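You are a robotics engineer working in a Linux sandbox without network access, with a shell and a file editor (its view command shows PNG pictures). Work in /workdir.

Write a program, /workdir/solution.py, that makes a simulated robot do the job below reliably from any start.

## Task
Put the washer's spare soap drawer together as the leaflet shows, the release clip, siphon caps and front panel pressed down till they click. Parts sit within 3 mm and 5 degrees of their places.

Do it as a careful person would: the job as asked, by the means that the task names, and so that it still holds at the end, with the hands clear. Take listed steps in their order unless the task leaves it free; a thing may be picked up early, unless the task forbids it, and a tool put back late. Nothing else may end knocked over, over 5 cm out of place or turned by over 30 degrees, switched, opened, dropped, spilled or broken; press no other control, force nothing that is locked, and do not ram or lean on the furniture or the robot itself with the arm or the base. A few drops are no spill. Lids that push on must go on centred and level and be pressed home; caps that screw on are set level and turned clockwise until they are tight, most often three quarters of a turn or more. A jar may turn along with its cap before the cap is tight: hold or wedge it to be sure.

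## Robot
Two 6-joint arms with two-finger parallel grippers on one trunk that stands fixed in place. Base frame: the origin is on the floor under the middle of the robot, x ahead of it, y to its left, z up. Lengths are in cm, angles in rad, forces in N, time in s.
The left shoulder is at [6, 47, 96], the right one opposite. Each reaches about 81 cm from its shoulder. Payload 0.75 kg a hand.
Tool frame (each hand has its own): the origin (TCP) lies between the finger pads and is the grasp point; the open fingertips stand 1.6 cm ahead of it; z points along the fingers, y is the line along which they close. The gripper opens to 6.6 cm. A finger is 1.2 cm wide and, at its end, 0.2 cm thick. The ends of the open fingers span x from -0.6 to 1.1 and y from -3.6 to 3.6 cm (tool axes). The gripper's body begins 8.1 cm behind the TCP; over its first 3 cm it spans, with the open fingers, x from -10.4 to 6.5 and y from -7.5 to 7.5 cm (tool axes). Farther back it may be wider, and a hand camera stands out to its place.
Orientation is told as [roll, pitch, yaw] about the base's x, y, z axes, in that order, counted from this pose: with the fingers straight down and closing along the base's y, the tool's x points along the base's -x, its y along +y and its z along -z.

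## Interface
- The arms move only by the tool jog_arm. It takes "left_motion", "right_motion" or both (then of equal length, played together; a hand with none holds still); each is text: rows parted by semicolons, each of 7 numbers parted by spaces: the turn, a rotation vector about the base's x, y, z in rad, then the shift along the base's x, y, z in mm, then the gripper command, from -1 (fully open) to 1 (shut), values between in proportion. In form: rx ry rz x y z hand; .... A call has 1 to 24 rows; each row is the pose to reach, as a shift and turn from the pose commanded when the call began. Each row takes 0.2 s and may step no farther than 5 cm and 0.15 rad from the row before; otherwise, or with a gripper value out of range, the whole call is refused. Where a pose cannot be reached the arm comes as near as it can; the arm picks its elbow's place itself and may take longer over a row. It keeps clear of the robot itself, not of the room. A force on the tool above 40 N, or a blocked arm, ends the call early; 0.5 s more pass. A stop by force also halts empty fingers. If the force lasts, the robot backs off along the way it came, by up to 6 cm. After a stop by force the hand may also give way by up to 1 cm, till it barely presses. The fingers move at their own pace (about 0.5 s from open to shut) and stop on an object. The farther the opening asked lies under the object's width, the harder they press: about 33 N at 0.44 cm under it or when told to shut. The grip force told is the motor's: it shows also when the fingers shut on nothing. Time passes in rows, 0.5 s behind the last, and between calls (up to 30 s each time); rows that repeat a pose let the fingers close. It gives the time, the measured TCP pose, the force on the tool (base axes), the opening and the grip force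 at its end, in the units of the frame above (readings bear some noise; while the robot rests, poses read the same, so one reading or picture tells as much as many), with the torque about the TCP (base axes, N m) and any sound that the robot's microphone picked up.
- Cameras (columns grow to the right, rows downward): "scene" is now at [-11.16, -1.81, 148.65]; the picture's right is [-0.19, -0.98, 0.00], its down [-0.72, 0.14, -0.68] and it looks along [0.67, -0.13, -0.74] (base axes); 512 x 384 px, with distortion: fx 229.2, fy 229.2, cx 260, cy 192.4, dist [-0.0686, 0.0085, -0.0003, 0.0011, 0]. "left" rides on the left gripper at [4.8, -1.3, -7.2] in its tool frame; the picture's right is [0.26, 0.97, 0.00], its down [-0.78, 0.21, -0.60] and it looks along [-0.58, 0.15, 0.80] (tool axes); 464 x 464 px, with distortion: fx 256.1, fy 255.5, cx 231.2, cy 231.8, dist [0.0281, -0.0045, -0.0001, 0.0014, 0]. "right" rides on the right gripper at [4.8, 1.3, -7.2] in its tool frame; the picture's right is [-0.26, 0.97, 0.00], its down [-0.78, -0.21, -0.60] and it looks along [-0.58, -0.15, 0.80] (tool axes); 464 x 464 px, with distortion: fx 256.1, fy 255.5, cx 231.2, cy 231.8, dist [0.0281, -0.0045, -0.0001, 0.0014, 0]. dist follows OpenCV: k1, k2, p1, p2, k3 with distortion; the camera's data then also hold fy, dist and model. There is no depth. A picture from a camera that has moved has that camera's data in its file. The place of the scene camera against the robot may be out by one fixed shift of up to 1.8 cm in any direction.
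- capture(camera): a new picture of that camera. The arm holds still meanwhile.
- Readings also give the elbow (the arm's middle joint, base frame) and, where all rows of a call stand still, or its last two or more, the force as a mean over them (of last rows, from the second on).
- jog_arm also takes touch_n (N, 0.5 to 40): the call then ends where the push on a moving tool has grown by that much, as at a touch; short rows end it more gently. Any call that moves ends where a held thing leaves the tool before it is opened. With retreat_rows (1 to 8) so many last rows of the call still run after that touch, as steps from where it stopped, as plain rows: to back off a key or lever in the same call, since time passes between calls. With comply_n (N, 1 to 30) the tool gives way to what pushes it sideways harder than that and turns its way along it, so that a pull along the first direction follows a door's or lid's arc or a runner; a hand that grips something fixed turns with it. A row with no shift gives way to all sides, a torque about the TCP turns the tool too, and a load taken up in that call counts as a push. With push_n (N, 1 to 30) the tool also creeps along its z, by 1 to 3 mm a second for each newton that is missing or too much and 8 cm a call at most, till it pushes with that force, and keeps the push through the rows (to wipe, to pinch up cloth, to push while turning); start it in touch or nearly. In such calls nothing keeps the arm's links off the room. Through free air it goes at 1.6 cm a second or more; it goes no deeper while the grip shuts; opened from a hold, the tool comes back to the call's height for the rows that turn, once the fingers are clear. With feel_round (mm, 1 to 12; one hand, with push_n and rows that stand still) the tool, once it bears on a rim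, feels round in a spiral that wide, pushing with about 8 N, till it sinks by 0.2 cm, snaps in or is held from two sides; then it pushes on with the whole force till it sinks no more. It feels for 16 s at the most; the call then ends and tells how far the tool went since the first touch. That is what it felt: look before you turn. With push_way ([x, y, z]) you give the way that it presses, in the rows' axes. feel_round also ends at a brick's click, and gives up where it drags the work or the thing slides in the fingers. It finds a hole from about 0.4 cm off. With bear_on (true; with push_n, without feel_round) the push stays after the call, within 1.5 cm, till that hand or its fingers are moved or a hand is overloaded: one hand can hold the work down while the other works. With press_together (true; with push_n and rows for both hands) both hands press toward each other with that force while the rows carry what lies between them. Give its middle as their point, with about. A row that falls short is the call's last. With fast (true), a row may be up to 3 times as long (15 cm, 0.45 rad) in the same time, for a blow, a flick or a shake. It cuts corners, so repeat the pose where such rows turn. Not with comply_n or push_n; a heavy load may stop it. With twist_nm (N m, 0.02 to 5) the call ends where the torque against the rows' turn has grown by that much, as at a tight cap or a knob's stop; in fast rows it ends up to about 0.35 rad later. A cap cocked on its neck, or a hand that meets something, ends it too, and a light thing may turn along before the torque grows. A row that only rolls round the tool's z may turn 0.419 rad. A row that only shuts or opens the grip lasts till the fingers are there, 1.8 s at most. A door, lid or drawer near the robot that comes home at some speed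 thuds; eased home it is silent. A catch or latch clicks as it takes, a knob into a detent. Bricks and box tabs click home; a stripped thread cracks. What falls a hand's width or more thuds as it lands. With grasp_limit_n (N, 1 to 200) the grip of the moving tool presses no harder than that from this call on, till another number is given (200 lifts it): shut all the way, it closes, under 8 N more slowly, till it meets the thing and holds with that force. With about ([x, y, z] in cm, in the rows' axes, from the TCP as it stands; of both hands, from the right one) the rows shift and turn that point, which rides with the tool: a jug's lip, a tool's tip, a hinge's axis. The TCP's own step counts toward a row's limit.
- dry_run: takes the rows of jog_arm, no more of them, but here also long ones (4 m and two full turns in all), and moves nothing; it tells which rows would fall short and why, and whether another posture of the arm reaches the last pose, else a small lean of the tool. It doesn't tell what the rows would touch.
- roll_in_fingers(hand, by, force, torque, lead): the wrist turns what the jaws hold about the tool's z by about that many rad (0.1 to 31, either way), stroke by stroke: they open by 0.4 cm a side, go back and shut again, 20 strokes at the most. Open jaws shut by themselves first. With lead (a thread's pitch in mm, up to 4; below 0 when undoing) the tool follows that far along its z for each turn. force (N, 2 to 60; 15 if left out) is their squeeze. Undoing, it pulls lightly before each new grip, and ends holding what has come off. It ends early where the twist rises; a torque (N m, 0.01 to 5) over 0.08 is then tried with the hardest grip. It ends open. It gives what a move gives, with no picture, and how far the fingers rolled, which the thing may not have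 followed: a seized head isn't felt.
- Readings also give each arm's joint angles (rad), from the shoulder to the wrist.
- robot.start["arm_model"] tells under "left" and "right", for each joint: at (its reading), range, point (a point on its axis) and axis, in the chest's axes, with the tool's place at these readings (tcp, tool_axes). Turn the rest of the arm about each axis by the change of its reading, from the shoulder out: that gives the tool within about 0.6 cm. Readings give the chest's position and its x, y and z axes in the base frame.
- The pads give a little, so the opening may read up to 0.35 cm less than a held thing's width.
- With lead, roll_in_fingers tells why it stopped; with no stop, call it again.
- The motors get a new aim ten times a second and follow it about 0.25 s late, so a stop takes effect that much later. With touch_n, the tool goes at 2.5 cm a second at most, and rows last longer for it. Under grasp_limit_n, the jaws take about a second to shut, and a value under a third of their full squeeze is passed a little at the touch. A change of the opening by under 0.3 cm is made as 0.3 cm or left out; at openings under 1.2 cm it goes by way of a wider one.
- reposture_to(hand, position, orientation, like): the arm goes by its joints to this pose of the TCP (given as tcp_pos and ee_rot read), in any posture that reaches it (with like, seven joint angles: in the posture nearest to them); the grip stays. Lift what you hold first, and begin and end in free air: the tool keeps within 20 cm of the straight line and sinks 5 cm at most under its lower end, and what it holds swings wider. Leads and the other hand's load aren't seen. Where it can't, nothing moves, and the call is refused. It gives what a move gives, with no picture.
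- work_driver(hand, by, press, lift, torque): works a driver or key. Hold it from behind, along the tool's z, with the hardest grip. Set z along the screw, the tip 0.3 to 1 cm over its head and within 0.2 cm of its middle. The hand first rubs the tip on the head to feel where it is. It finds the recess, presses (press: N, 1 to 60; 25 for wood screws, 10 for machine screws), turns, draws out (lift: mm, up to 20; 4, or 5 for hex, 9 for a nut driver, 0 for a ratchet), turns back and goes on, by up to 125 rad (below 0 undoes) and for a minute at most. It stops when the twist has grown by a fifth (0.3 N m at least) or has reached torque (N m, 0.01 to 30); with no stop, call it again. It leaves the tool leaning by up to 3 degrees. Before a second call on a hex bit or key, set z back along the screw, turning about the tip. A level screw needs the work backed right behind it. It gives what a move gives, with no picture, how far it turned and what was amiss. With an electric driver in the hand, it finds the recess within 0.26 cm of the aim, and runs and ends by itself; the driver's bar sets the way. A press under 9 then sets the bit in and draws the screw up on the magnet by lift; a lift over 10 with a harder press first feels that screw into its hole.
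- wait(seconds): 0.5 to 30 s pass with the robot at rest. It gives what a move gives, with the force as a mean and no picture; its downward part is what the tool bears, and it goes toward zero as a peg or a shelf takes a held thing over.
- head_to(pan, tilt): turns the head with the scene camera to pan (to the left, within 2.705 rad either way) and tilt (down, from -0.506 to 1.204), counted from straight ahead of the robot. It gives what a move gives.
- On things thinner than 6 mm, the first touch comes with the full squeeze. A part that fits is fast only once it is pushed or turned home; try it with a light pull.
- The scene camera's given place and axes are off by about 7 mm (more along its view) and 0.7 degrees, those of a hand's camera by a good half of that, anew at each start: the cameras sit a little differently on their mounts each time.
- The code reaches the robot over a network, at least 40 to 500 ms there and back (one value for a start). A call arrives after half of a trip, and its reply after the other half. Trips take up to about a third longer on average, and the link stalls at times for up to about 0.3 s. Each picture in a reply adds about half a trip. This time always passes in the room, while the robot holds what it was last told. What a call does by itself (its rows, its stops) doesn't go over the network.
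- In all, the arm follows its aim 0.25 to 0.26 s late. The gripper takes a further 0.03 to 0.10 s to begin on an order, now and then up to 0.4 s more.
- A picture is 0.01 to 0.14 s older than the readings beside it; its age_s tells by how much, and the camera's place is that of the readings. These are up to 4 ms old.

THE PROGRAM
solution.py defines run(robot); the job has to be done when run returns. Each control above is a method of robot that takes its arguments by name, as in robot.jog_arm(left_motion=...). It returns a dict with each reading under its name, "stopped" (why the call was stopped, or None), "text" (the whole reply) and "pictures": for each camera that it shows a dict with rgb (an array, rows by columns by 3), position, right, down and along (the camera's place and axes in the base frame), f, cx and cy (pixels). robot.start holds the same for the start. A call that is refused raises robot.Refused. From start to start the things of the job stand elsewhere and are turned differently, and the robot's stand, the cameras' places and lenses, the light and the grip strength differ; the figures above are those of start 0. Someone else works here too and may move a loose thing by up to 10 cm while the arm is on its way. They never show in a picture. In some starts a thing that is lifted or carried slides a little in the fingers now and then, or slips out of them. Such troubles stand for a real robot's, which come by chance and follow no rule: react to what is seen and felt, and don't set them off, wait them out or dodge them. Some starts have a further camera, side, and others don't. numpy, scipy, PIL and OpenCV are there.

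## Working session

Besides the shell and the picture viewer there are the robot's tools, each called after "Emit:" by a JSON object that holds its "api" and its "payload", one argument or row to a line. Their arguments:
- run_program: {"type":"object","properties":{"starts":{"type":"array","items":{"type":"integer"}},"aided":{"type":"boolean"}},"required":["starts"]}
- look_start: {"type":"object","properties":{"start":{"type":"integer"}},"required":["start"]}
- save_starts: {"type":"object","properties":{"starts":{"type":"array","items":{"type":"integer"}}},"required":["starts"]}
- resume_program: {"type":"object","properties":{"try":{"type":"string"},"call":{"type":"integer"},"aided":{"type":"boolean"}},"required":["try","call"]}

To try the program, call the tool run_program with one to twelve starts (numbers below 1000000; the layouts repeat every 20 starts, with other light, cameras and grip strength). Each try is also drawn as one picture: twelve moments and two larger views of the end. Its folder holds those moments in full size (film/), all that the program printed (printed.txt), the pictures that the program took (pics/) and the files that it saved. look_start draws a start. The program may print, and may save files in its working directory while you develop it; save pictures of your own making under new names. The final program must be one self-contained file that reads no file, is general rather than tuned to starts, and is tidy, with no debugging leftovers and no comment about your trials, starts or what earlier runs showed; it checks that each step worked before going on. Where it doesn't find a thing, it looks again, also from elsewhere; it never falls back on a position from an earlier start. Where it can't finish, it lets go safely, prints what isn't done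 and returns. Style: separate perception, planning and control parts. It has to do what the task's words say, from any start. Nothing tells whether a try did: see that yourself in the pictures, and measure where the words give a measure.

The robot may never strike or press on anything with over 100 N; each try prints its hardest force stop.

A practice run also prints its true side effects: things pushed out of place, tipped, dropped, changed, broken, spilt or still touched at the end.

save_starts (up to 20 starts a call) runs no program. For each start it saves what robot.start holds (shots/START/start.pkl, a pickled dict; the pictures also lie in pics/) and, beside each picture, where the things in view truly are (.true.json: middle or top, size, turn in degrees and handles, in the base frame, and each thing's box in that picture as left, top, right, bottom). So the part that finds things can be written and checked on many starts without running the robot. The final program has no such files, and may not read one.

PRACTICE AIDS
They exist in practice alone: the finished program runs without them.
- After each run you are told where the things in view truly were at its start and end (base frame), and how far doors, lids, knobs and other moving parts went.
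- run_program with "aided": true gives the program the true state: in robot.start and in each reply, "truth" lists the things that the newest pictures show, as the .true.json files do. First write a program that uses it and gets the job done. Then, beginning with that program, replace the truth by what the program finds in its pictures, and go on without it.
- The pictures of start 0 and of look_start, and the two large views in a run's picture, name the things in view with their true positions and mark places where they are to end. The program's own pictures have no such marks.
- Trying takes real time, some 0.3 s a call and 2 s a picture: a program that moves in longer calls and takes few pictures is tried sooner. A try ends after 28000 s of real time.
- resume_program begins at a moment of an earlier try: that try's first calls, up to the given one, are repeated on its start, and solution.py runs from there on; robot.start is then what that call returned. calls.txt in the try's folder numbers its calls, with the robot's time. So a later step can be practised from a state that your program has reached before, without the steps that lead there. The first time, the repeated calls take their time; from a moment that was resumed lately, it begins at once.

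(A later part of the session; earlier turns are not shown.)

```bash
cd /workdir; cat src/i_*.py
```

```text
# ======================================================================================
# Planning: what stands where, and the room that a hand needs
# ======================================================================================

PINCH = np.array([0.28, 0, 1.25])      # the point of the tool that is brought onto a pinch
TIP = np.array([0.28, 0, 1.75])        # the end of the shut fingers
PALM = np.concatenate([box_skin(box, 1.5) for box in (
    (-4.5, 4.0, -7.5, 7.5, -15, -8.1), (3.0, 6.5, -3.5, 3.5, -11, -6.8), (-10.4, -4.5, -3.2, 3.2, -14, -8.1),
    (-3, 3, -3, 3, -23, -15))])
TRUNK_FRONT, TRUNK_TOP = 18.0, 84.0


@functools.lru_cache(maxsize=None)
def hand_points(opening):
    """Points on the outside of a hand, in the tool frame."""
    points = [PALM]
    for z in (1.75, 1.5, 1.25, 1.0, 0.7, 0.4, 0, -0.5, -1, -1.6, -2.3, -3, -3.8, -4.6, -5.5, -6.4, -7.3):
        x0, x1, y0, y1 = (np.interp(-z, -FINGER_SECTIONS[:, 0], column) for column in FINGER_SECTIONS[:, 1:].T)
        points.append([(x, side * (y + opening / 2), z)
                       for x in np.linspace(x0, x1, 4) for y in (y0, y1) for side in BOTH])
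    return np.concatenate(points)


def clearance_among(solids, points, most):
    for shape, pose in solids:
        most = min(most, shape.clearance(carry(inverse(pose), points), max(most, 0)))
    return most


class World:
    def __init__(self):
        self.table = 74.0
        self.body = Thing("drawer body", BODY)
        self.parts = [Thing("siphon cap" if seat.kind is CAP else seat.name, seat.kind) for seat in SEATS]
        self.things = [self.body] + self.parts
        self.ground = None
        self.body_in_doubt = True

    @property
    def loose(self):
        return [part for part in self.parts if part.pose is not None and not part.seat]

    def occupant(self, seat):
        return next((part for part in self.parts if part.seat is seat), None)

    def home(self, seat):
        return self.body.pose @ seat.pose

    def solids(self, without=()):
        return [(thing.kind.shape, thing.pose) for thing in self.things
                if thing.pose is not None and thing not in without]

    def move_body(self, pose):
        """Takes a new pose of the body, and with it of all that sits in it."""
        for part in self.parts:
            if part.seat:
                part.pose = pose @ inverse(self.body.pose) @ part.pose
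        self.body.pose = pose

    def clearance(self, points, without=(), most=2.5):
        """How near points come to the things, to what else stands about, to the trunk and to
        the leaning leaflet. Until the table is mapped, all that is near it counts as taken."""
        x, _, z = points.T
        leaflet = self.ground.leaflet if self.ground else 64
        least = min(most, np.min(0.9 * (leaflet - x) + 0.33 * (z - self.table)),
                    np.min(np.maximum(x - TRUNK_FRONT, z - TRUNK_TOP)))
        if not self.ground:
            return min(least, self.headroom(points) - 9)
        points = points[z < self.table + 15]
        if not len(points):
            return least
        return clearance_among(self.solids(without), points, min(least, self.ground.clearance(points)))

    def clearance_without(self, thing):
        return lambda points, most: self.clearance(points, [thing], most)

    def headroom(self, points):
        return points[:, 2].min() - self.table

    def room(self, points, without=()):
        """How much bare table there is round each point (x, y)."""
        distances = [footprint_distance(*solid, points) for solid in self.solids(without)]
        return np.min(distances + [self.ground.room(points)], axis=0)


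def excess(value):
    return np.maximum(value, 0)


def strain(angles):
    """How awkward postures are; infinite where they come too near a joint's end."""
    _, shoulder, elbow, forearm, pitch, roll = np.moveaxis(angles, -1, 0)
    possible = ((-1.0 < shoulder) & (shoulder < 1.14) & (0.45 < elbow) & (elbow < 2.6) & (np.abs(forearm) < 2.5)
                & (0.25 < pitch) & (pitch < 2.05) & (np.abs(roll) < 2.9))
    cost = (4 * excess(0.95 - elbow) ** 2 + 20 * excess(shoulder - 1.0) ** 2 + 0.15 * forearm ** 2
            + 4 * excess(0.6 - pitch) ** 2 + excess(np.abs(roll) - 2.4) ** 2)
    return np.where(possible, cost, np.inf)


def tilt(poses):
    """How far the fingers lean from straight down."""
    return np.arccos(np.clip(-poses[..., 2, 2], -1, 1))


def arched_path(world, model, start, goal, points, without=()):
    """Joint angles from start to goal, lifted at the shoulder so that the points that ride
    on the tool pass over everything. None if they cannot."""
    swing = np.abs(goal - start) @ (25, 25, 20, 10, 11, 7)
    line = np.linspace(start, goal, int(swing) + 3)
    up = np.array([0, -1, 0, 0, 0, 0])

    def lift_needed(angles):
        for lift in np.arange(0, 0.6, 0.025):
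            there = carry(model.tool(angles + lift * up), points)
            if world.headroom(there) > 1.2 and world.clearance(there, without, 1.9) > 1.8:
                return lift
        return np.inf

    lifts = np.array([lift_needed(angles) for angles in line])
    if np.isinf(lifts).any():
        return None
    lifts = np.minimum(np.maximum.accumulate(lifts), np.maximum.accumulate(lifts[::-1])[::-1])
    places = np.arange(len(lifts))
    lifts = np.max(lifts - 0.015 * excess(np.abs(places[:, None] - places) - 2), axis=1)
    return np.concatenate([[start], line + lifts[:, None] * up, [goal]])


# ======================================================================================
# Planning: where to look from
# ======================================================================================

def viewpoints(model, target, distance, elevations):
    """Postures, with their strain, in which the hand's camera looks at the target."""
    turns = np.arange(0, 2 * np.pi, np.pi / 8)
    eulers = [(azimuth, QUARTER + elevation, roll) for azimuth in turns for elevation in elevations for roll in turns]
    cameras = np.tile(np.eye(4), (len(eulers), 1, 1))
    cameras[:, :3, :3] = Rotation.from_euler("ZYZ", eulers).as_matrix()
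    cameras[:, :3, 3] = target - distance * cameras[:, :3, 2]
    tools = cameras @ inverse(model.mount)
    angles = model.angles(tools)
    cost = strain(angles) + excess(tilt(tools) - 0.9) * 3
    return angles[np.isfinite(cost)], cost[np.isfinite(cost)]


def choose_viewpoint(world, model, target, distance, near, unlike=(), elevations=(0.9, 1.15, 1.4), without=()):
    """A free posture with a clear sight of the target, not far from the posture `near`, and
    looking otherwise than the camera poses `unlike`. None if there is none."""
    angles, cost = viewpoints(model, target, distance, elevations)
    cameras = np.array([model.camera(posture) for posture in angles]).reshape(-1, 4, 4)
    cost = cost + 0.25 * np.abs(angles - near) @ (1, 1, 1, 1, 1, 0.7)
    for other in unlike:
        cost += 2 * np.exp(-np.sum((cameras[:, :3, 2] - other[:3, 2]) ** 2, axis=1) / 0.25)
        cost += 2 * np.exp(-np.sum((cameras[:, :3, :3] - other[:3, :3]) ** 2, axis=(1, 2)) / 1.5)
    for index in np.argsort(cost):
        hand = carry(model.tool(angles[index]), hand_points(WIDEST))
        sight = np.linspace(target, cameras[index, :3, 3], 30)[3:]
        if world.headroom(hand) > 2 and world.clearance(hand) > 2 and (
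                world.ground is None or world.clearance(sight, without) > 0.8):
            return angles[index]
    return None


def least_seen(world, views, near=None):
    """The spot of the table that the views have shown least, of those not far from `near`."""
    ground = world.ground
    spots = ground.grid[::4, ::4]
    wanted = (ground.room(spots) > 1).astype(float)
    reach = 28 if near is None else 8
    near = world.body.middle if near is None else near
    wanted *= np.exp(-0.5 * (np.linalg.norm((spots - near)[..., :2], axis=2) / reach) ** 2)
    for view in views:
        shown = from_above(view, view.labels, spots + 2 * Z, cv2.INTER_NEAREST)[1]
        wanted *= 1 - 0.5 * shown * (np.linalg.norm(spots - view.pose[:3, 3], axis=2) < 34)
    return spots[peaks(cv2.GaussianBlur(wanted, (0, 0), 2), 0, 1)[0]] + 2 * Z


# ======================================================================================
# Planning: grasps, and chains of them by way of the table
# ======================================================================================

HOVER = 3.5          # how far above a grasp the hand stops to look
REGRASP = 2.0        # the cost of setting a part down and taking it anew


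class Grasp:
    """The tool's pose in a part's frame, with the opening for letting go."""

    def __init__(self, pose, width, cost=0.0):
        self.pose, self.width, self.cost = pose, width, cost
        self.loose = round(max(width + 0.7, 1.3), 2)


@functools.lru_cache(maxsize=None)
def grasps_of(kind):
    grasps = []
    for point, axis, width, cost in kind.pinches:
        for side, angle in itertools.product(BOTH[:1] if len(kind.twins) > 1 else BOTH, np.radians(range(0, 360, 10))):
            along = turn(axis * angle)[:3, :3] @ (X if axis[2] else -Z)
            axes = np.array([np.cross(side * axis, along), side * axis, along]).T
            grasp = Grasp(frame(point - axes @ PINCH, axes), width, cost)
            if kind.shape.clearance(carry(grasp.pose, hand_points(grasp.loose)), 1) > 0.08:
                grasps.append(grasp)
    return grasps


class Hold:
    """One hand holding a part that stands at a pose: how wide it may open there, and how far
    above that pose it must let go."""

    def __init__(self, side, grasp, pose, twin):
        self.side, self.grasp, self.pose, self.twin = side, grasp, pose, twin
        self.tool = pose @ twin @ grasp.pose
        self.opening, self.drop = grasp.loose, 0.0


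def in_reach(model, tools, lift):
    """Whether the arm can take these poses, and those that far above them."""
    return np.isfinite(strain(model.angles(tools)) + strain(model.angles(shifted(tools, lift * Z))))


def room_on_table(world, thing, hold):
    """Completes a hold on a part that stands free; returns the cost of what is in its way."""
    best = np.inf
    for play in (2.4, 1.5, 1.0):
        opening = round(min(WIDEST, max(1.3, hold.grasp.width + play)), 2)
        hand = carry(hold.tool, hand_points(opening))
        own = min(thing.kind.shape.clearance(carry(inverse(hold.pose @ hold.twin), hand + lift * Z), 1) for lift in (0, 0.7, 1.5))
        free = min(world.clearance(hand + lift * Z, [thing], 1.5) for lift in (0, 1.5))
        if free > 0.3 and own > 0.07 and world.headroom(hand) > 0.2 and world.headroom(hand[:len(PALM)]) > 0.8:
            cost = (1.5 - free) ** 2 + 0.4 * (2.4 - play) ** 2
            if cost < best:
                best, hold.opening = cost, opening
        if best < 0.3:
            break
    return best


def room_at_seat(clearance, table, hold, seat, margin=0.15):
    """Completes a hold on a part in its seat; returns the cost of letting go early."""
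    hand = carry(hold.tool, hand_points(hold.grasp.loose))
    for hold.drop in np.arange(0, max(0.1, min(seat.guided - 1.5, 2.0)), 0.25):
        if all(clearance(hand + (hold.drop + lift) * Z, 1) > margin for lift in (0, 0.6, 1.5)):
            palm = clearance(hand[:len(PALM)] + hold.drop * Z, 1.5)
            if palm > 4 * margin and hand[:, 2].min() + hold.drop > table + 0.8:
                return 0.7 * hold.drop + (1.5 - palm) + (1.0 if hold.drop and seat.kind.clicks else 0)
    return np.inf


def seat_effort(model, seat, tools, own_costs, home):
    """How ill these poses of the tool suit an arm for putting a part in at `home`."""
    telling = home[..., :3, :3] @ seat.kind.telling
    blind = np.sum(tools[..., :3, 1] * telling, axis=-1) * model.mount[1, 3] < 0
    cost = 2.2 * tilt(tools) ** 2 + own_costs + 0.7 * blind + 1.5 * strain(model.angles(tools))
    return np.where(np.isfinite(strain(model.angles(shifted(tools, (seat.guided + 2.5) * Z)))), cost, np.inf)


def parking_places(world, thing, rests, keep_out=None):
    """Poses on bare table at which a part may be set down, and their costs."""
    spots = np.array(list(itertools.product(np.arange(26, 62, 2.5), np.arange(-35, 40, 2.5))))
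    poses, costs = [], []
    for rest in rests:
        round_foot = thing.kind.stands_round(rest)
        for yaw in np.radians(range(0, 1 if round_foot else 360, 15)):
            laid = turn(Z * yaw) @ rest
            foot = spots[:, None] + carry(laid, box_skin(thing.kind.shape.span, 3.0))[:, :2]
            room = world.room(foot, [thing]).min(axis=1)
            if keep_out is not None:
                room = np.minimum(room, keep_out(foot).min(axis=1))
            cost = 0.08 * excess(5 - room) ** 2 + 0.012 * np.linalg.norm(spots - thing.middle[:2], axis=1)
            left = room > 1.5
            for _ in range(30 if round_foot else 10):
                if left.any():
                    best = np.flatnonzero(left)[np.argmin(cost[left])]
                    left &= np.linalg.norm(spots - spots[best], axis=1) > (3 if round_foot else 6)
                    poses.append(shifted(laid, (*spots[best], world.table)))
                    costs.append(cost[best])
    return poses, costs


class Transfer:
    """Finds the cheapest chain of holds that takes a part to a seat or, without one, to bare
    table outside keep_out. grip: the side and the grasp with which the part is held already.
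    shunned: sides and grasps that have failed. Holds are checked against the things only
    when a chain uses them."""

    def __init__(self, world, models, thing, seat=None, keep_out=None, grip=None, shunned=()):
        self.world, self.models, self.thing, self.seat = world, models, thing, seat
        kind = thing.kind
        self.grasps = [grip[1]] if grip else grasps_of(kind)
        lying = [rest for rest in kind.rests[1:] if rest[2, 2] > thing.pose[2, 2] - 0.3]
        parks, costs = parking_places(world, thing, kind.rests[:1] + lying, keep_out)
        self.poses = [thing.pose] + ([world.home(seat)] if seat else []) + parks
        self.place_cost = np.r_[np.zeros(len(self.poses) - len(parks)), costs]
        self.goals = [1] if seat else list(range(1, len(self.poses)))
        table = [self._list_holds(node, shunned) for node in range(len(self.poses))]
        self.checked = {}
        if grip:
            table[0], self.checked[0] = [(0, SIDES.index(grip[0]), 0, 0, 0)], None
        table = np.concatenate(table)
        self.node, self.side, self.twin, self.grasp = table[:, :4].T.astype(int)
        self.cost, self.carrier = table[:, 4], self.side * len(self.grasps) + self.grasp

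    def _list_holds(self, node, shunned):
        """Rows of node, side, twin, grasp and cost: the holds at one pose that an arm reaches."""
        kind, at_seat = self.thing.kind, node == 1 and self.seat is not None
        offsets = np.array([grasp.pose for grasp in self.grasps])
        tools = self.poses[node] @ kind.twins[:, None] @ offsets
        slant = np.abs(tools[..., 2, 1])
        twin, grasp = np.nonzero((tilt(tools) < 1.15) & (slant < 0.15 + (slant.min() if node == 0 else 0)))
        tools, own = tools[twin, grasp], np.array([grasp.cost for grasp in self.grasps])[grasp]
        rows = []
        for number, side in enumerate(SIDES):
            model = self.models[side]
            if at_seat:
                cost = seat_effort(model, self.seat, tools, own, self.poses[node])
            else:
                cost = np.where(in_reach(model, tools, HOVER), strain(model.angles(tools)), np.inf) + 0.8 * tilt(tools) ** 2 + 0.4 * own
            if node == 0:
                cost += [1.5 * shunned.count((side, self.grasps[index])) for index in grasp]
            rows.append(np.c_[0 * twin + node, 0 * twin + number, twin, grasp, cost][np.isfinite(cost)])
        return np.concatenate(rows)

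    def _check(self, entry):
        world, node = self.world, self.node[entry]
        hold = Hold(SIDES[self.side[entry]], self.grasps[self.grasp[entry]], self.poses[node], self.thing.kind.twins[self.twin[entry]])
        if node == 1 and self.seat:
            self.cost[entry] += room_at_seat(world.clearance_without(self.thing), world.table, hold, self.seat)
        else:
            self.cost[entry] += room_on_table(world, self.thing, hold)
        self.checked[entry] = hold

    def _cheapest(self):
        """The entries of the cheapest chain as far as is known, and its cost."""
        to_go = np.full(len(self.poses), np.inf)
        to_go[self.goals] = self.place_cost[self.goals]
        layers = []
        for _ in range(4):
            placing = self.cost + to_go[self.node]
            carrying = np.full(2 * len(self.grasps), np.inf)
            np.minimum.at(carrying, self.carrier, placing)
            taking = self.cost + carrying[self.carrier]
            layers.append((placing, taking))
            to_go = np.full(len(self.poses), np.inf)
            np.minimum.at(to_go, self.node, taking + REGRASP + self.place_cost[self.node])
            to_go[:2] = np.inf
        totals = [np.min(taking[self.node == 0], initial=np.inf) for _, taking in layers]
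        chain, node = [], 0
        for placing, taking in layers[np.argmin(totals)::-1] if np.isfinite(min(totals)) else []:
            chain.append(np.argmin(np.where(self.node == node, taking, np.inf)))
            chain.append(np.argmin(np.where(self.carrier == self.carrier[chain[-1]], placing, np.inf)))
            node = self.node[chain[-1]]
        return chain, min(totals)

    def plan(self):
        """The holds, by turns for taking and for placing, and their whole cost."""
        for _ in range(1500):
            chain, cost = self._cheapest()
            unchecked = [entry for entry in chain if entry not in self.checked]
            if not unchecked:
                return [self.checked[entry] for entry in chain], cost
            for entry in unchecked:
                self._check(entry)
        return [], np.inf


def choose_press(world, models, part):
    """The side and the tool's pose for pressing a part down with the shut fingers, where it
    stands highest. None if no hand gets there."""
    turns = np.arange(0, 2 * np.pi, np.pi / 8)
    eulers = [(azimuth, np.pi - lean, roll) for azimuth in turns for lean in np.arange(0, 1.1, 0.15) for roll in turns]
    axes = np.array([frame(axes=matrix) for matrix in Rotation.from_euler("ZYZ", eulers).as_matrix()]) @ frame(-TIP)
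    options = []
    for rank, point in enumerate(carry(part.pose, part.kind.presses)):
        tools = shifted(axes, point)
        for side, model in models.items():
            cost = 3 * tilt(tools) ** 2 + strain(model.angles(tools)) + 0.3 * rank - 5 * point[2]
            options += [(cost[index], side, tools[index]) for index in np.flatnonzero(in_reach(model, tools, HOVER))]
    for _, side, tool in sorted(options, key=lambda option: option[0]):
        hand = carry(tool, hand_points(0))
        if world.clearance(hand + 0.5 * Z, most=1) > 0.1 and world.clearance(hand[:len(PALM)]) > 1:
            return side, tool
    return None


# ======================================================================================
# Planning: sliding the body to where the hands reach its seats
# ======================================================================================

OUT_OF_REACH = 30.0


@functools.lru_cache(maxsize=None)
def seat_options(seat):
    """The tool's poses, in the body's frame, that leave the hand room at a seat, and their costs."""
    solids = [(BODY.shape, frame())] + [(earlier.kind.shape, earlier.pose) for earlier in SEATS[:SEATS.index(seat)]]
    holds = [Hold(None, grasp, seat.pose, twin) for twin in seat.kind.twins[::1 + len(seat.kind.twins) // 16]
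             for grasp in grasps_of(seat.kind)]
    holds = [hold for hold in holds if tilt(hold.tool) < 1.15 and abs(hold.tool[2, 1]) < 0.15]
    costs = np.array([hold.grasp.cost + room_at_seat(functools.partial(clearance_among, solids), 0, hold, seat) for hold in holds])
    return np.array([hold.tool for hold in holds])[np.isfinite(costs)], costs[np.isfinite(costs)]


def stance_cost(models, poses, seats):
    """For each pose of the body, the cost of the best holds at these seats."""
    total = 0
    for seat in seats:
        tools, costs = seat_options(seat)
        each = [seat_effort(model, seat, poses[:, None] @ tools, costs, poses[:, None]) for model in models.values()]
        total = total + np.minimum(np.min(each, axis=(0, 2)), OUT_OF_REACH)
    return total


class Slide:
    """A move of the body over the table: its poses on the way, the parts that are in its way
    and the hold on the body."""

    def __init__(self, world, goal):
        self.world = world
        self.poses = [between(world.body.pose, goal, share) for share in np.linspace(0, 1, 7)]
        self.blockers = [part for part in world.loose if self._blocks(part)]
        self.hold = None

    def distance(self, points):
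        return np.min([footprint_distance(BODY.shape, pose, points) for pose in self.poses], axis=0)

    def _blocks(self, part):
        outline = carry(part.pose, part.kind.skin)[:, :2]
        return self.distance(outline).min() < min(1.8, footprint_distance(BODY.shape, self.poses[0], outline).min() - 0.1)

    def stays_on_bare_table(self):
        outline = np.concatenate([carry(pose, BODY.skin) for pose in self.poses] + [carry(self.poses[-1] @ SEATS[-1].pose, PANEL.skin)])
        return self.world.ground.room(outline).min() > min(1.5, self.world.ground.room(outline[:len(BODY.skin)]).min() - 0.1)

    def choose_hold(self, models):
        """Finds the best hold on the body for the whole way; returns its cost."""
        world, grasps = self.world, grasps_of(BODY)
        tools = np.array(self.poses)[:, None] @ np.array([grasp.pose for grasp in grasps])
        options = []
        for side, model in models.items():
            cost = np.where(in_reach(model, tools, HOVER), strain(model.angles(tools)), np.inf).max(axis=0) + 0.8 * tilt(tools[0]) ** 2
            options += [(cost[index] + 0.4 * grasps[index].cost, side, index) for index in np.flatnonzero(np.isfinite(cost))]
        for cost, side, index in sorted(options)[:40]:
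            self.hold = Hold(side, grasps[index], self.poses[0], frame())
            hands = np.concatenate([carry(tool, hand_points(2.0)) for tool in tools[2::2, index]])
            if np.isfinite(room_on_table(world, world.body, self.hold)) and world.clearance(
                    hands, [world.body] + self.blockers + [part for part in world.parts if part.seat]) > 0.8:
                return cost
        return np.inf


def plan_slide(world, models, seats):
    """The slide of the body that pays best for the seats still to be filled, or None."""
    start = world.body.pose
    best, best_cost = None, stance_cost(models, start[None], seats)[0]
    if best_cost < 3 + len(seats):
        return None
    yaws, xs, ys = np.meshgrid(np.radians(range(-72, 73, 12)), *[np.arange(-12, 13, 1.5)] * 2, indexing="ij")
    poses = np.array([turn(Z * (heading(start[:3, 0]) + yaw), (*(start[:2, 3] + (x, y)), world.table))
                      for yaw, x, y in zip(yaws.flat, xs.flat, ys.flat)])
    costs = np.reshape([stance_cost(models, some, seats) for some in np.split(poses, len(yaws))], yaws.shape)
    near_miss = ndimage.maximum_filter(costs, footprint=[[(0, 1, 0), (1, 1, 1), (0, 1, 0)]])
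    distances, angles = np.hypot(xs, ys), np.abs(yaws)
    costs += 0.15 * (near_miss - costs) + 2 + 0.15 * distances + angles + 2.0 * ((distances > 4.6) | (angles > 0.45))
    costs = costs.ravel()
    for index in np.argsort(costs):
        if costs[index] >= best_cost:
            break
        slide = Slide(world, poses[index])
        cost = costs[index] + (REGRASP + 0.5) * len(slide.blockers)
        if cost < best_cost and slide.stays_on_bare_table():
            cost += 0.5 * slide.choose_hold(models)
            if cost < best_cost:
                best, best_cost = slide, cost
    return best
```

```bash
cd /workdir; cat src/j_*.py
```

```text
# ======================================================================================
# Control: one arm with soft, sticky joints
# ======================================================================================

SAG = np.array([0, 22, 6, 0, 1, 0]) * 1e-3           # where joints come to rest beyond their aim,
DRAG = np.array([2, 15, 6, 4, 3, 3]) * 1e-3          # and how far they trail it
STIFFNESS = np.array([150, 280, 260, 40, 115, 20])   # N m per rad
JOINT_ENDS = np.array([3.04, 1.21, 3.09, 3.04, 2.19, 3.04])
BACK_OFF = np.array([12, -45, -25, 30, 40, 25]) * 1e-3


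class Stopped(Exception):
    """A move ended early, or was refused."""


class Link:
    """The robot, its latest reply, and the clicks it has heard."""

    def __init__(self, robot):
        self.robot, self.reply, self.clicks = robot, robot.start, 0

    def call(self, name, **arguments):
        try:
            reply = getattr(self.robot, name)(**arguments)
        except self.robot.Refused as refusal:
            raise Stopped(str(refusal)) from None
        self.clicks += any(sound in str(reply.get("heard")) for sound in ("snap", "click"))
        if "left_tcp_pos" in reply:
            self.reply = reply
        return reply


class Arm:
    def __init__(self, link, side, model):
        self.link, self.side, self.model = link, side, model
        self.aim = self.angles
        self.adrift = True                  # whether the aim is only roughly known
        self.ways = np.ones(6)              # the way each joint last moved
        self.asked_opening = WIDEST

    @property
    def angles(self):
        return joint_angles(self.side, read_pose(self.side, self.link.reply))

    @property
    def pose(self):
        return self.model.tool(self.angles)

    @property
    def opening(self):
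        return self.link.reply[self.side + "_width"]

    @property
    def force(self):
        return np.array(self.link.reply[self.side + "_ft_force"])

    def reach(self, pose):
        angles = self.model.angles(pose)
        if not np.isfinite(angles).all():
            raise Stopped("a pose lies out of the arm's reach")
        return angles

    def play(self, aims):
        """Sends joint aims, one for each row or more where the step is long."""
        grip = np.clip(1 - 2 * self.asked_opening / WIDEST, -1, 1)
        steps = [self.aim]
        for aim in aims:
            length, angle = gap(tool_pose(self.side, steps[-1]), tool_pose(self.side, aim))
            steps += list(np.linspace(steps[-1], aim, 2 + int(max(length / 4, angle / 0.135)))[1:])
        for first in range(1, len(steps), 24):
            origin = tool_pose(self.side, self.aim)
            poses = [tool_pose(self.side, aim) for aim in steps[first:first + 24]]
            rows = [(*turn_of(pose @ inverse(origin)), *(10 * (pose - origin)[:3, 3]), grip) for pose in poses]
            motion = "; ".join(" ".join(f"{value:.5f}" for value in row) for row in rows)
            reply = self.link.call("jog_arm", **{self.side + "_motion": motion})
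            self.aim = steps[first + len(rows) - 1]
            self.adrift |= "out of reach" in reply["text"]
            if reply["stopped"]:
                self.aim, self.adrift = self.angles, True
                raise Stopped(reply["stopped"])

    def follow(self, path, pace=2.5):
        """Goes along joint angles at up to `pace` cm a row, easing in and out, with the aim
        set off so that sag and friction cancel."""
        path = np.array(path)
        poses = [tool_pose(self.side, angles) for angles in path]
        lengths = [np.hypot(*(np.array(gap(a, b)) * (1, 20))) + 1e-6 for a, b in zip(poses, poses[1:])]
        marks = np.r_[0, np.cumsum(lengths)]
        speeds = np.minimum(1, np.arange(1, int(marks[-1] / pace) + 3) / 3)
        speeds = np.r_[np.minimum(speeds, speeds[::-1]), 0.1]
        places = np.cumsum(speeds) / speeds.sum() * marks[-1]
        rows = np.column_stack([np.interp(places, marks, joint) for joint in path.T])
        aims, turned_at = [], path[0]
        for angles in rows:
            moved = angles - turned_at
            self.ways = np.where(np.abs(moved) > 0.003, np.sign(moved), self.ways)
            turned_at = np.where(moved * self.ways > 0, angles, turned_at)
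            aims.append(angles - SAG + DRAG * self.ways)
        self.play(aims)

    def slide(self, pose, pace=1.2):
        """Goes in a straight line, as far as the arm reaches."""
        start = self.pose
        path = self.model.angles(np.array([between(start, pose, share) for share in np.linspace(0, 1, 9)]))
        path = list(itertools.takewhile(lambda angles: np.all(np.abs(angles - path[0]) < 1.5), path))
        self.follow(path + path[-1:], pace)

    def anchor(self, angles):
        """Makes the aim known again, by a move to angles that are close by."""
        aim = angles - SAG
        pose = tool_pose(self.side, aim)
        orientation = Rotation.from_matrix(pose[:3, :3] @ FINGERS_DOWN).as_euler("xyz")
        like = np.insert(aim * mirror(self.side), 2, 0)
        with contextlib.suppress(Stopped):
            self.link.call("reposture_to", hand=self.side, position=pose[:3, 3].tolist(),
                           orientation=orientation.tolist(), like=like.tolist())
            self.aim, self.adrift = aim, False

    def settle(self, pose, point, tolerance, tries=6):
        """Brings a point that rides on the tool to where it is at this pose. Small steps stick,
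        so each try backs all joints off and eases them in again. Returns the miss."""
        goal, target = self.reach(pose), carry(pose, point)
        moves = jacobian(self.model.frames(goal), target)[3:5]
        signs = np.array([(a, 1, b, c, d, 1) for a, b, c, d in itertools.product(BOTH, repeat=4) if b > 0 or a > 0])
        back_off = min(signs * BACK_OFF, key=lambda off: np.linalg.norm(moves @ (off * (1, 0.35, 1, 1, 1, 1))) + 10 * off[2])
        self.ways = -np.sign(back_off)
        aim = goal - SAG + DRAG * self.ways * (1, 1, 0.3, 0.7, 0.5, 0.5)
        for attempt in range(tries):
            self.play([aim + share * back_off for share in (0.6, 1, 1, 0.5, 0.2, 0.07, 0, 0)])
            miss = carry(self.pose, point) - target
            if np.linalg.norm(miss * (1, 1, 0.4)) < tolerance:
                break
            aim = aim - (self.angles - goal) * (0.7 if attempt == 0 else 0.45)
        return miss

    def shift(self, by):
        """Moves the aim by a short way, keeping what it is set off by."""
        step = self.reach(shifted(self.pose, by)) - self.angles
        self.play([self.aim + 0.6 * step, self.aim + step])

    def lower(self, pose, point):
        """Sinks straight to a pose in short steps, steering a point that rides on the tool.
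        Ends early where the tool is held up. Returns the miss."""
        target, lag = carry(pose, point), 0.0
        for _ in range(30):
            miss = carry(self.pose, point) - target
            if miss[2] < 0.08 or lag > 0.55:
                break
            step = np.clip(miss[2], 0.12, 0.5)
            aside = 0.4 * miss[:2] * (np.linalg.norm(miss[:2]) > 0.06)
            self.shift((*-aside, -step))
            lag = max(0, lag + step - miss[2] + (carry(self.pose, point) - target)[2])
            TRACE("   ", carry(self.pose, point) - target, round(lag, 2), self.force)
        return miss

    def rise(self, height):
        self.slide(shifted(self.pose, height * Z))

    def press(self, point, forces):
        """Presses straight down at a point that rides on the tool, with each force in turn till
        something clicks, and eases off. The joints are aimed past where they stand by as much
        as they give under that force. Returns whether a click was heard."""
        frames = self.model.frames(self.angles)
        give = -jacobian(frames, carry(frames[-1], point))[5] / 100 / STIFFNESS
        rest, clicks = self.angles - SAG + DRAG * (0, 1, 0, 0, 0, 0), self.link.clicks
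        with contextlib.suppress(Stopped):
            for force in forces:
                aim = np.minimum(rest + force * give, JOINT_ENDS)
                self.play([(self.aim + aim) / 2, aim, aim])
                TRACE("  press", force, carry(self.pose, point) - carry(frames[-1] @ self.model.wrist, point), self.force, aim[1].round(3))
                if self.link.clicks > clicks:
                    break
        self.relax()
        return self.link.clicks > clicks

    def relax(self):
        """Aims at where the arm stands, so that it bears on nothing."""
        aim = self.angles - SAG + DRAG * (0, 0.3, 0, 0, 0, 0)
        self.play([(self.aim + aim) / 2, aim])

    def set_opening(self, opening):
        self.asked_opening = opening
        self.play([self.aim])
```

```bash
cd /workdir; cat src/k_*.py; cat tools/rec.py; cat tools/rp.py; cat tools/plansim.py
```

```text
# ======================================================================================
# The job
# ======================================================================================

OUTWARD = {"left": 1, "right": -1}
FIRM, GENTLE = (14, 24, 34, 44, 56), (6,)           # forces for parts that click, and for the others


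class Setback(Exception):
    """A step did not go as planned; the things are looked at anew."""


class Job:
    def __init__(self, robot):
        self.link, self.world = Link(robot), World()
        self.arms = {side: Arm(self.link, side, ArmModel(side, GIVEN_MOUNT[side])) for side in SIDES}
        self.eyes = Eyes(self.link, self.arms, self.world)
        self.busy = set(SIDES)              # the arms that are not parked
        self.arm = self.arms["left"]        # the arm that moved last
        self.load = self.grip = None        # the part in its hand, and the grasp that it has on it
        self.shunned = []                   # the sides and grasps that have failed

    @property
    def held(self):
        """The load's pose in the tool's frame."""
        return inverse(self.grip.pose)

    # ---- getting about

    def travel(self, arm, goal, parking=False):
        """Takes a hand, with what it holds, over everything to the goal's joint angles."""
        if not parking:
            for side in self.busy - {arm.side}:
                self.park(self.arms[side])
            self.busy.add(arm.side)
        self.arm = arm
        points = hand_points(round(max(arm.opening, arm.asked_opening), 1))
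        if self.load:
            points = np.concatenate([points, carry(self.held, self.load.kind.skin)])
        path = arched_path(self.world, arm.model, arm.angles, goal, points, [self.load])
        if path is None:
            raise Setback("there is no free way")
        arm.follow(path, 2.5 if self.load else 3.5)
        if arm.adrift:
            arm.anchor(goal)

    def park(self, arm):
        self.travel(arm, joint_angles(arm.side, frame((26, 38 * OUTWARD[arm.side], 103), FINGERS_DOWN)), parking=True)
        self.busy.discard(arm.side)

    def look_at(self, target, distance, unlike=(), arms=None, **options):
        """A view of the target from the first arm that can give one, in a list; else an empty list."""
        nearest = sorted(self.arms.values(), key=lambda arm: np.linalg.norm(target - SHOULDER[arm.side]) - 10 * (arm is self.arm))
        for arm in [self.arm] if self.load else arms or nearest:
            goal = choose_viewpoint(self.world, arm.model, np.array(target, float), distance, arm.angles,
                                    [view.pose for view in unlike], **options)
            if goal is not None:
                arm.asked_opening = 0 if self.load else WIDEST
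                self.travel(arm, goal)
                return [self.eyes.look(arm)]
        return []

    # ---- finding things

    def survey(self):
        """Each hand looks at the body and round it from several sides."""
        world, views = self.world, []
        for side, arm in self.arms.items():
            own, out = [], OUTWARD[side]
            for x, y in ((46, 5 + 4 * out), (42, 20 * out), (50, -5 * out), (32, 0), (52, 28 * out)):
                if world.body.pose is None:
                    for view in self.look_at((x, y, world.table), 32, own, [arm]):
                        self.eyes.note_body(view)
                        own.append(view)
            if world.body.pose is None:
                raise Setback("the drawer's body is not to be seen")
            for number, (x, y, distance) in enumerate(((-4, 3, 30), (-14, 14, 26), (2, 16, 26), (-14, 2, 26), (0, 0, 22),
                                                       (-4, 8, 24), (-6, 0, 26), (-4, 6, 28), (-6, 4, 24), (-3, 3, 26))):
                if number < 6 or sum(sighting[0] == side for sighting in self.eyes.sightings) < 6:
                    for view in self.look_at(world.body.middle + (x, y * out, 0), distance, own, [arm]):
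                        self.eyes.note_body(view)
                        own.append(view)
            views += own
        self.eyes.calibrate(views)
        self.eyes.find_parts(views, remap=True)
        self.search_parts(views, remap=True)

    def search_body(self):
        world, views = self.world, []
        for x, y, distance in ((-3, 0, 27), (0, 0, 32), (-4, 9, 28), (-4, -9, 28), (-12, 0, 28), (3, 0, 24)):
            if world.body_in_doubt:
                for view in self.look_at(world.body.middle + (x, y, 0), distance, views):
                    self.eyes.find_body(view)
                    views.append(view)
                    SAY("body search", world.body_in_doubt, world.body.pose[:3, 3])
        if world.body_in_doubt:
            raise Setback("the drawer's body is not to be seen")

    def search_parts(self, views=(), remap=False):
        """Looks, each time where least has been seen, till all parts are found."""
        world, views = self.world, list(views)
        for _ in range(12):
            missing = [part for part in world.parts if part.pose is None]
            if not missing:
                return
            spot = least_seen(world, views, missing[0].last_seen)
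            SAY("search", [part.name for part in missing], spot)
            views += self.look_at(spot, 22, views[-2:], elevations=(1.15, 1.4)) or self.look_at(spot, 26, views[-2:])
            if len(views) > 2:
                self.eyes.find_parts(views, remap)

    # ---- taking and placing

    def close_on(self, thing, hold):
        """From above a hold, goes down and shuts the fingers on a thing."""
        arm = self.arm
        thing.pose = thing.pose @ hold.twin
        tool = thing.pose @ hold.grasp.pose
        arm.settle(shifted(tool, HOVER * Z), PINCH, 0.15)
        miss = arm.lower(tool, PINCH)
        if miss[2] < 0.5:
            arm.set_opening(0)
        SAY("  grasp", miss, "opening", arm.opening, hold.grasp.width)
        return miss[2] < 0.5 and abs(arm.opening - hold.grasp.width + 0.1) < 0.35

    def hover(self, hold):
        arm = self.arms[hold.side]
        arm.asked_opening = hold.opening
        self.travel(arm, arm.reach(shifted(hold.tool, HOVER * Z)))
        return self.eyes.look(arm)

    def pick(self, part, hold):
        view = self.hover(hold)
        there = self.eyes.confirm(part, view)
        self.eyes.review(view, part)
        if not there:
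            part.lose()
            raise Setback(f"the {part.name} is no longer there")
        shift, angle = part.kind.gap(part.pose, hold.pose)
        if shift > 0.6 or angle > 0.15 or self.world.body_in_doubt:
            raise Setback(f"things stand otherwise at the {part.name}")
        arm, held = self.arm, None
        if self.close_on(part, hold):
            held = self.eyes.track_held(part, self.eyes.look(arm), inverse(arm.pose) @ part.pose, on_table=True)
        if held is None:
            self.shunned.append((hold.side, hold.grasp))
            self.let_go(hold.opening, HOVER)
            part.lose()
            raise Setback(f"the {part.name} is not in the fingers")
        self.load, self.grip, part.views = part, Grasp(inverse(held), hold.grasp.width), []
        arm.rise(HOVER)

    def let_go(self, opening, rise):
        if self.load:
            self.load.pose, self.load = self.arm.pose @ self.held, None
        self.arm.set_opening(opening)
        self.arm.rise(rise)

    def look_at_load(self):
        view = self.eyes.look(self.arm)
        held = self.eyes.track_held(self.load, view, self.held)
        if held is None or self.arm.opening < self.grip.width - 0.5:
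            raise Setback(f"the {self.load.name} is not seen in the fingers")
        self.grip, self.load.pose = Grasp(inverse(held), self.grip.width), view.tool @ held
        return view

    def set_down(self, hold):
        arm, part = self.arm, self.load

        def tool(height):
            return shifted(hold.pose @ hold.twin, height * Z) @ self.grip.pose

        self.travel(arm, arm.reach(tool(HOVER)))
        self.eyes.review(self.look_at_load(), part)
        middle = carry(self.held, part.kind.shape.middle)
        arm.settle(tool(1.2), middle, 0.2)
        SAY("  down", arm.lower(tool(-0.1), middle))
        arm.relax()
        self.let_go(hold.opening, HOVER)
        part.pose = part.kind.rested(part.pose, self.world.table)

    def insert(self, seat, hold):
        """Lines the load up over its seat by eye, lowers it and presses it home."""
        arm, part, world = self.arm, self.load, self.world

        def tool(height):
            return shifted(world.home(seat) @ hold.twin, height * Z) @ self.grip.pose

        def look():
            if not self.eyes.track_body(self.look_at_load()):
                raise Setback("the drawer's body is no longer there")
            miss = (part.pose - world.home(seat))[:3, 3]
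            SAY("  miss", miss, np.degrees(part.kind.gap(part.pose, world.home(seat))[1]).round(1))
            return miss

        self.travel(arm, arm.reach(tool(seat.guided + 2.5)))
        look()
        for _ in range(3):
            for _ in range(4):
                arm.settle(tool(seat.guided + 0.45), self.held[:3, 3], 0.05)
                if np.linalg.norm(look()[:2]) < 0.08:
                    break
            hold = Hold(arm.side, self.grip, world.home(seat), hold.twin)
            if np.isinf(room_at_seat(world.clearance_without(part), world.table, hold, seat, margin=0.03)):
                raise Setback(f"the {part.name} sits askew in the fingers")
            arm.lower(tool(hold.drop + 0.15), self.held[:3, 3])
            if look()[2] < hold.drop + 0.5:
                break
            SAY("  blocked")
            arm.relax()
            arm.rise(seat.guided + 1 - (part.pose - world.home(seat))[2, 3])
        else:
            raise Setback(f"the {part.name} does not go in")
        if hold.drop:
            arm.relax()
        else:
            part.clicked = arm.press(self.held[:3, 3], FIRM if part.kind.clicks else GENTLE)
        part.seat = seat
        SAY("  clicked", part.clicked, "drop", hold.drop)
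        self.let_go(self.grip.loose, max(HOVER, seat.guided + 1 - hold.drop))
        part.pose = world.home(seat)

    def move(self, part, holds, seat=None):
        """Carries out the first two holds of a chain."""
        SAY(part.name, [(hold.side[0], round(57.3 * tilt(hold.tool)), hold.grasp.width) for hold in holds], "t", self.link.reply["time_s"])
        self.pick(part, holds[0])
        if seat and len(holds) == 2:
            self.insert(seat, holds[1])
        else:
            self.set_down(holds[1])

    def slide_body(self, slide):
        """Clears the way, or if it is clear draws the body over the table by one of its walls."""
        world = self.world
        SAY("slide", (slide.poses[-1] - slide.poses[0])[:2, 3], np.degrees(gap(slide.poses[-1], slide.poses[0])[1]).round())
        for part in slide.blockers[:1]:
            holds, _ = Transfer(world, self.eyes.models, part, keep_out=slide.distance, shunned=self.shunned).plan()
            if not holds:
                raise Setback(f"there is no room for the {part.name}")
            return self.move(part, holds)
        view = self.hover(slide.hold)
        if not self.eyes.track_body(view) or gap(world.body.pose, slide.poses[0])[0] > 0.6:
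            raise Setback("the drawer's body stands otherwise")
        arm = self.arm
        try:
            if self.close_on(world.body, slide.hold):
                grasp = inverse(world.body.pose) @ arm.pose
                arm.follow([arm.reach(pose @ grasp) for pose in slide.poses], 0.8)
                arm.relax()
                world.move_body(self.eyes.level(arm.pose @ inverse(grasp)))
        finally:
            world.body_in_doubt = True
            self.let_go(slide.hold.opening, HOVER)

    # ---- checking

    def check_seating(self, part):
        """Whether a part sits at home, seen from where the hand is and then from elsewhere."""
        world, views = self.world, []
        for attempt in range(3):
            middle = carry(world.home(part.seat), part.kind.shape.middle)
            new = self.look_at(middle + 2 * Z, 17, views, elevations=(0.7, 0.95), without=[part, world.body]) if attempt else [self.eyes.look(self.arm)]
            views += [view for view in new if self.eyes.track_body(view)]
            found = self.eyes.seating(part, views) if views else None
            if found is not None:
                part.pose = world.home(part.seat) @ found
                shift, angle = part.kind.gap(found, frame())
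                SAY("  seating", found[:3, 3], round(np.degrees(angle), 1))
                if shift < 0.25 and angle < 0.06:
                    return True
        if world.body_in_doubt:
            raise Setback("the drawer's body is no longer there")
        if found is None and not part.clicked:
            part.lose()
            raise Setback(f"the {part.name} is not in its seat")
        return part.clicked

    def press_home(self, part):
        """Presses a part down with the shut fingers."""
        choice = choose_press(self.world, self.eyes.models, part)
        if choice is None:
            return
        arm, before = self.arms[choice[0]], self.world.body.pose
        arm.asked_opening = 0
        self.travel(arm, arm.reach(shifted(choice[1], HOVER * Z)))
        self.eyes.track_body(self.eyes.look(arm))
        tool = self.world.body.pose @ inverse(before) @ choice[1]
        arm.settle(shifted(tool, 1.2 * Z), TIP, 0.08)
        SAY("  fingertip", arm.lower(shifted(tool, -(part.pose - self.world.home(part.seat))[2, 3] * Z), TIP))
        part.clicked |= arm.press(TIP, FIRM if part.kind.clicks else GENTLE)
        SAY("  clicked", part.clicked)
        arm.rise(HOVER)

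    def secure(self, part):
        """Sees to it that a part in its seat is home. One that stays high is to be put in anew."""
        for presses_left in (2, 1, 0):
            seated = self.check_seating(part)
            if seated and (part.clicked or not part.kind.clicks or not presses_left):
                return
            if presses_left:
                self.press_home(part)
        part.seat = None
        raise Setback(f"the {part.name} stays above its seat")

    # ---- the leaflet's steps

    def recover(self):
        """Gets the hand clear and empty after a setback."""
        arm, part, world = self.arm, self.load, self.world
        if part and arm.opening < self.grip.width - 0.5:
            part.pose, self.load = arm.pose @ self.held, None
            part.lose()
        if world.headroom(carry(arm.pose, hand_points(0))) < 8:
            arm.rise(5)
        self.search_body()
        if self.load:
            part.pose = arm.pose @ self.held
            holds, _ = Transfer(world, self.eyes.models, part, grip=(arm.side, self.grip)).plan()
            if not holds:
                raise Setback(f"there is no place for the {part.name}")
            self.set_down(holds[1])

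    def advance(self, seat):
        """Does the next thing towards filling a seat."""
        world = self.world
        self.search_body()
        self.search_parts()
        slide = plan_slide(world, self.eyes.models, [other for other in SEATS if not world.occupant(other)])
        if slide:
            return self.slide_body(slide)
        plans = [(part, *Transfer(world, self.eyes.models, part, seat, shunned=self.shunned).plan())
                 for part in world.loose if part.kind is seat.kind]
        if not plans:
            raise Setback(f"no {seat.name} is to be seen")
        part, holds, _ = min(plans, key=lambda plan: plan[2])
        if not holds:
            raise Setback(f"no hand gets at the {part.name}")
        self.move(part, holds, seat)

    def fill(self, seat):
        """Works at one of the leaflet's steps till its part is home. Returns whether it is."""
        setbacks, shaken = 0, False
        for _ in range(20):
            try:
                if shaken:
                    self.recover()
                    shaken = False
                if self.world.occupant(seat):
                    self.secure(self.world.occupant(seat))
                    return True
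                self.advance(seat)
            except (Setback, Stopped) as trouble:
                print(f"{seat.name}: {trouble}")
                setbacks, shaken = setbacks + 1, True
                if setbacks > 6:
                    break
        return False


def run(robot):
    job = Job(robot)
    job.survey()
    for seat in SEATS:
        if not job.fill(seat):
            print("NOT DONE", seat.name)
    for arm in job.arms.values():
        job.park(arm)


# ---- development only: records every call and reply
import pickle as _pickle, time as _time, traceback as _tb
np.set_printoptions(precision=2, suppress=True, linewidth=200)
class _Rec:
    def __init__(s, robot):
        s._r = robot; s.start = robot.start; s.Refused = robot.Refused; s.log = [("start", {}, robot.start)]
    def __getattr__(s, name):
        def call(**k):
            try:
                o = getattr(s._r, name)(**k)
            except s.Refused as e:
                s.log.append((name, k, str(e))); raise
            s.log.append((name, k, o))
            if o.get("heard") or o.get("stopped") or "out of reach" in o["text"]: TRACE("#", len(s.log) - 1, name, o.get("heard"), o.get("stopped"), "out of reach" in o["text"])
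            if name == "capture": TRACE("#", len(s.log) - 1, "pic")
            return o
        return call
_run = run
def run(robot):
    r = _Rec(robot); t = _time.process_time()
    try:
        _run(r)
    except Exception:
        print(_tb.format_exc()[-1500:])
    finally:
        _pickle.dump(r.log, open("rec.pkl", "wb"))
        print("calls", len(r.log), "pics", sum(n == "capture" for n, _, _ in r.log), "cpu %.0f" % (_time.process_time() - t))
_lines = []
def TRACE(*a):
    _lines.append(" ".join(str(x) for x in a))
def SAY(*a):
    TRACE(*a)
_print = print
def print(*a):
    TRACE("!!", *a); _print(*a)
_run2 = run
def run(robot):
    try:
        _run2(robot)
    finally:
        open("trace.txt", "w").write("\n".join(_lines))
"""replay(dir, patch=None, src=None): runs the recorded solution (or src) against the recorded replies; returns its namespace"""
import pickle,sys,glob,os,re,traceback,io,contextlib
os.environ['OMP_NUM_THREADS']='1'
import numpy as np,cv2
class End(BaseException):pass
class Fake:
    class Refused(Exception):pass
    def __init__(s,log,upto):s.log=log;s.start=log[0][2];s.i=0;s.upto=upto
    def __getattr__(s,name):
        def call(**k):
            s.i+=1
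            if s.i>=min(len(s.log),s.upto) :raise End('end at %d'%s.i)
            if s.log[s.i][0]!=name:raise End(f'diverged at {s.i}: {name} vs {s.log[s.i][0]}')
            if isinstance(s.log[s.i][2],str):raise s.Refused(s.log[s.i][2])
            return s.log[s.i][2]
        return call
def replay(d,patch=None,src=False,upto=10**9,quiet=True):
    d=glob.glob('/workdir/runs/'+d)[0]
    code=''.join(open(f).read() for f in sorted(glob.glob('/workdir/src/*.py'))) if src else open(d+'/solution.py').read().split('# ---- development only')[0]
    ns={'TRACE':(lambda *a:None) if quiet else print,'SAY':(lambda *a:None) if quiet else print};exec(compile(code,'sol','exec'),ns);f=Fake(pickle.load(open(d+'/rec.pkl','rb')),upto);ns['fake']=f
    J=ns['Job'];i0=J.__init__
    def init(s,r):i0(s,r);ns['job']=s
    J.__init__=init
    if patch:patch(ns)
    np.set_printoptions(precision=2,suppress=True,linewidth=200)
    if quiet:ns['print']=lambda *a,**k:None
    try:ns['run'](f)
    except (End,Exception) as e:
        tb=e.__traceback__;ns['frames']={}
        while tb:ns['frames'][tb.tb_frame.f_code.co_name]=tb.tb_frame.f_locals;tb=tb.tb_next
        print('replay:',repr(e))
    return ns
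def overlay(ns,view,items,z=2,crop=None,title=''):
    im=view.rgb[:,:,::-1].copy();im[view.blocked]*=0.8
    im=np.clip((im/np.percentile(im,99))**0.8*230,0,255)
    im=cv2.resize(im.astype(np.uint8),None,fx=z,fy=z,interpolation=cv2.INTER_CUBIC);allp=[]
    for k,(sh,T) in enumerate(items):
        px=ns['seen_edges'](view,sh,T,[o for j,o in enumerate(items) if j!=k])[1];allp.append(px)
        for u,v in px:cv2.circle(im,(int(((u+.5)*z-.5)*16),int(((v+.5)*z-.5)*16)),11,[(255,255,0),(0,255,255),(255,0,255),(0,0,255)][min(k,3)],-1,cv2.LINE_AA,4)
    if crop:
        c=np.array(crop[1:]) if len(crop)>1 else (allp[0].min(0)+allp[0].max(0))/2 if len(allp[0]) else np.array([232,232])
        im=cv2.getRectSubPix(im,(int(crop[0]*z),)*2,tuple(np.round(c*z)-.5))
    cv2.putText(im,title,(5,16),0,.5,(0,255,255),1);return im
def sheet(ims,cols,out='/workdir/v/a.png'):
    ims=list(ims)
    while len(ims)%cols:ims.append(ims[0]*0)
    cv2.imwrite(out,np.vstack([np.hstack(ims[i:i+cols]) for i in range(0,len(ims),cols)]))
exec(open('/workdir/tools/sv.py').read())
class G:
    leaflet=66
    def __init__(s,y):s.y=y
    def room(s,p):return np.minimum.reduce([p[...,0]-21,s.leaflet-p[...,0],p[...,1]-s.y+28,s.y+26-p[...,1]])
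    def clearance(s,p):return np.hypot(np.maximum(s.y+26-p[:,1],0),np.maximum(p[:,2]-78.8,0)).min()
def true_world(n):
    w=true_things(n)
    D=[t for f in sorted(glob.glob(f'/workdir/shots/{n}/pics/*.true.json')) for t in json.load(open(f))['things']]
    y=min(t['centre'][1] for t in D if 'box' in t['name'] or 'tin' in t['name'])
    w.ground=G(y-3.5-26);w.ground.leaflet=max(66,w.body.pose[0,3]+13);return w
def desc(ch):return '['+' '.join(f'{h.side[0]}{np.degrees(tilt(h.tool)):.0f}' for h in ch)+(f' w{ch[-1].grasp.width} d{ch[-1].drop}' if ch else '')+']'
if __name__=='__main__':
    M={h:ArmModel(h,GIVEN_MOUNT[h]) for h in SIDES}
    for n in map(int,sys.argv[1:]):
        w=true_world(n);t=time.time()
        s=str(np.round([stance_cost(M,w.body.pose[None],[q])[0] for q in SEATS],1))
        sl=plan_slide(w,M,SEATS)
        if sl:
            d=sl.poses[-1][:2,3]-w.body.pose[:2,3];s+=f' SLIDE {d} {np.degrees(turn_of(sl.poses[-1]@inverse(w.body.pose))[2]):.0f} {[b.name for b in sl.blockers]} {desc([sl.hold])}'
            for b in sl.blockers:
                ch,c=Transfer(w,M,b,keep_out=sl.distance).plan();s+=desc(ch)
                if ch:b.pose=ch[-1].pose
            w.body.pose=sl.poses[-1]
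        s+=f' {time.time()-t:.0f}s\n   '
        for th,seat in zip(w.parts,SEATS):
            t=time.time();ch,c=Transfer(w,M,th,seat).plan()
            s+=f'{seat.name[:4]} {c:.1f}{desc(ch)}{time.time()-t:.0f}s; '
            th.pose=w.body.pose@seat.pose;th.seat=seat
        print(n,s,flush=True)
```

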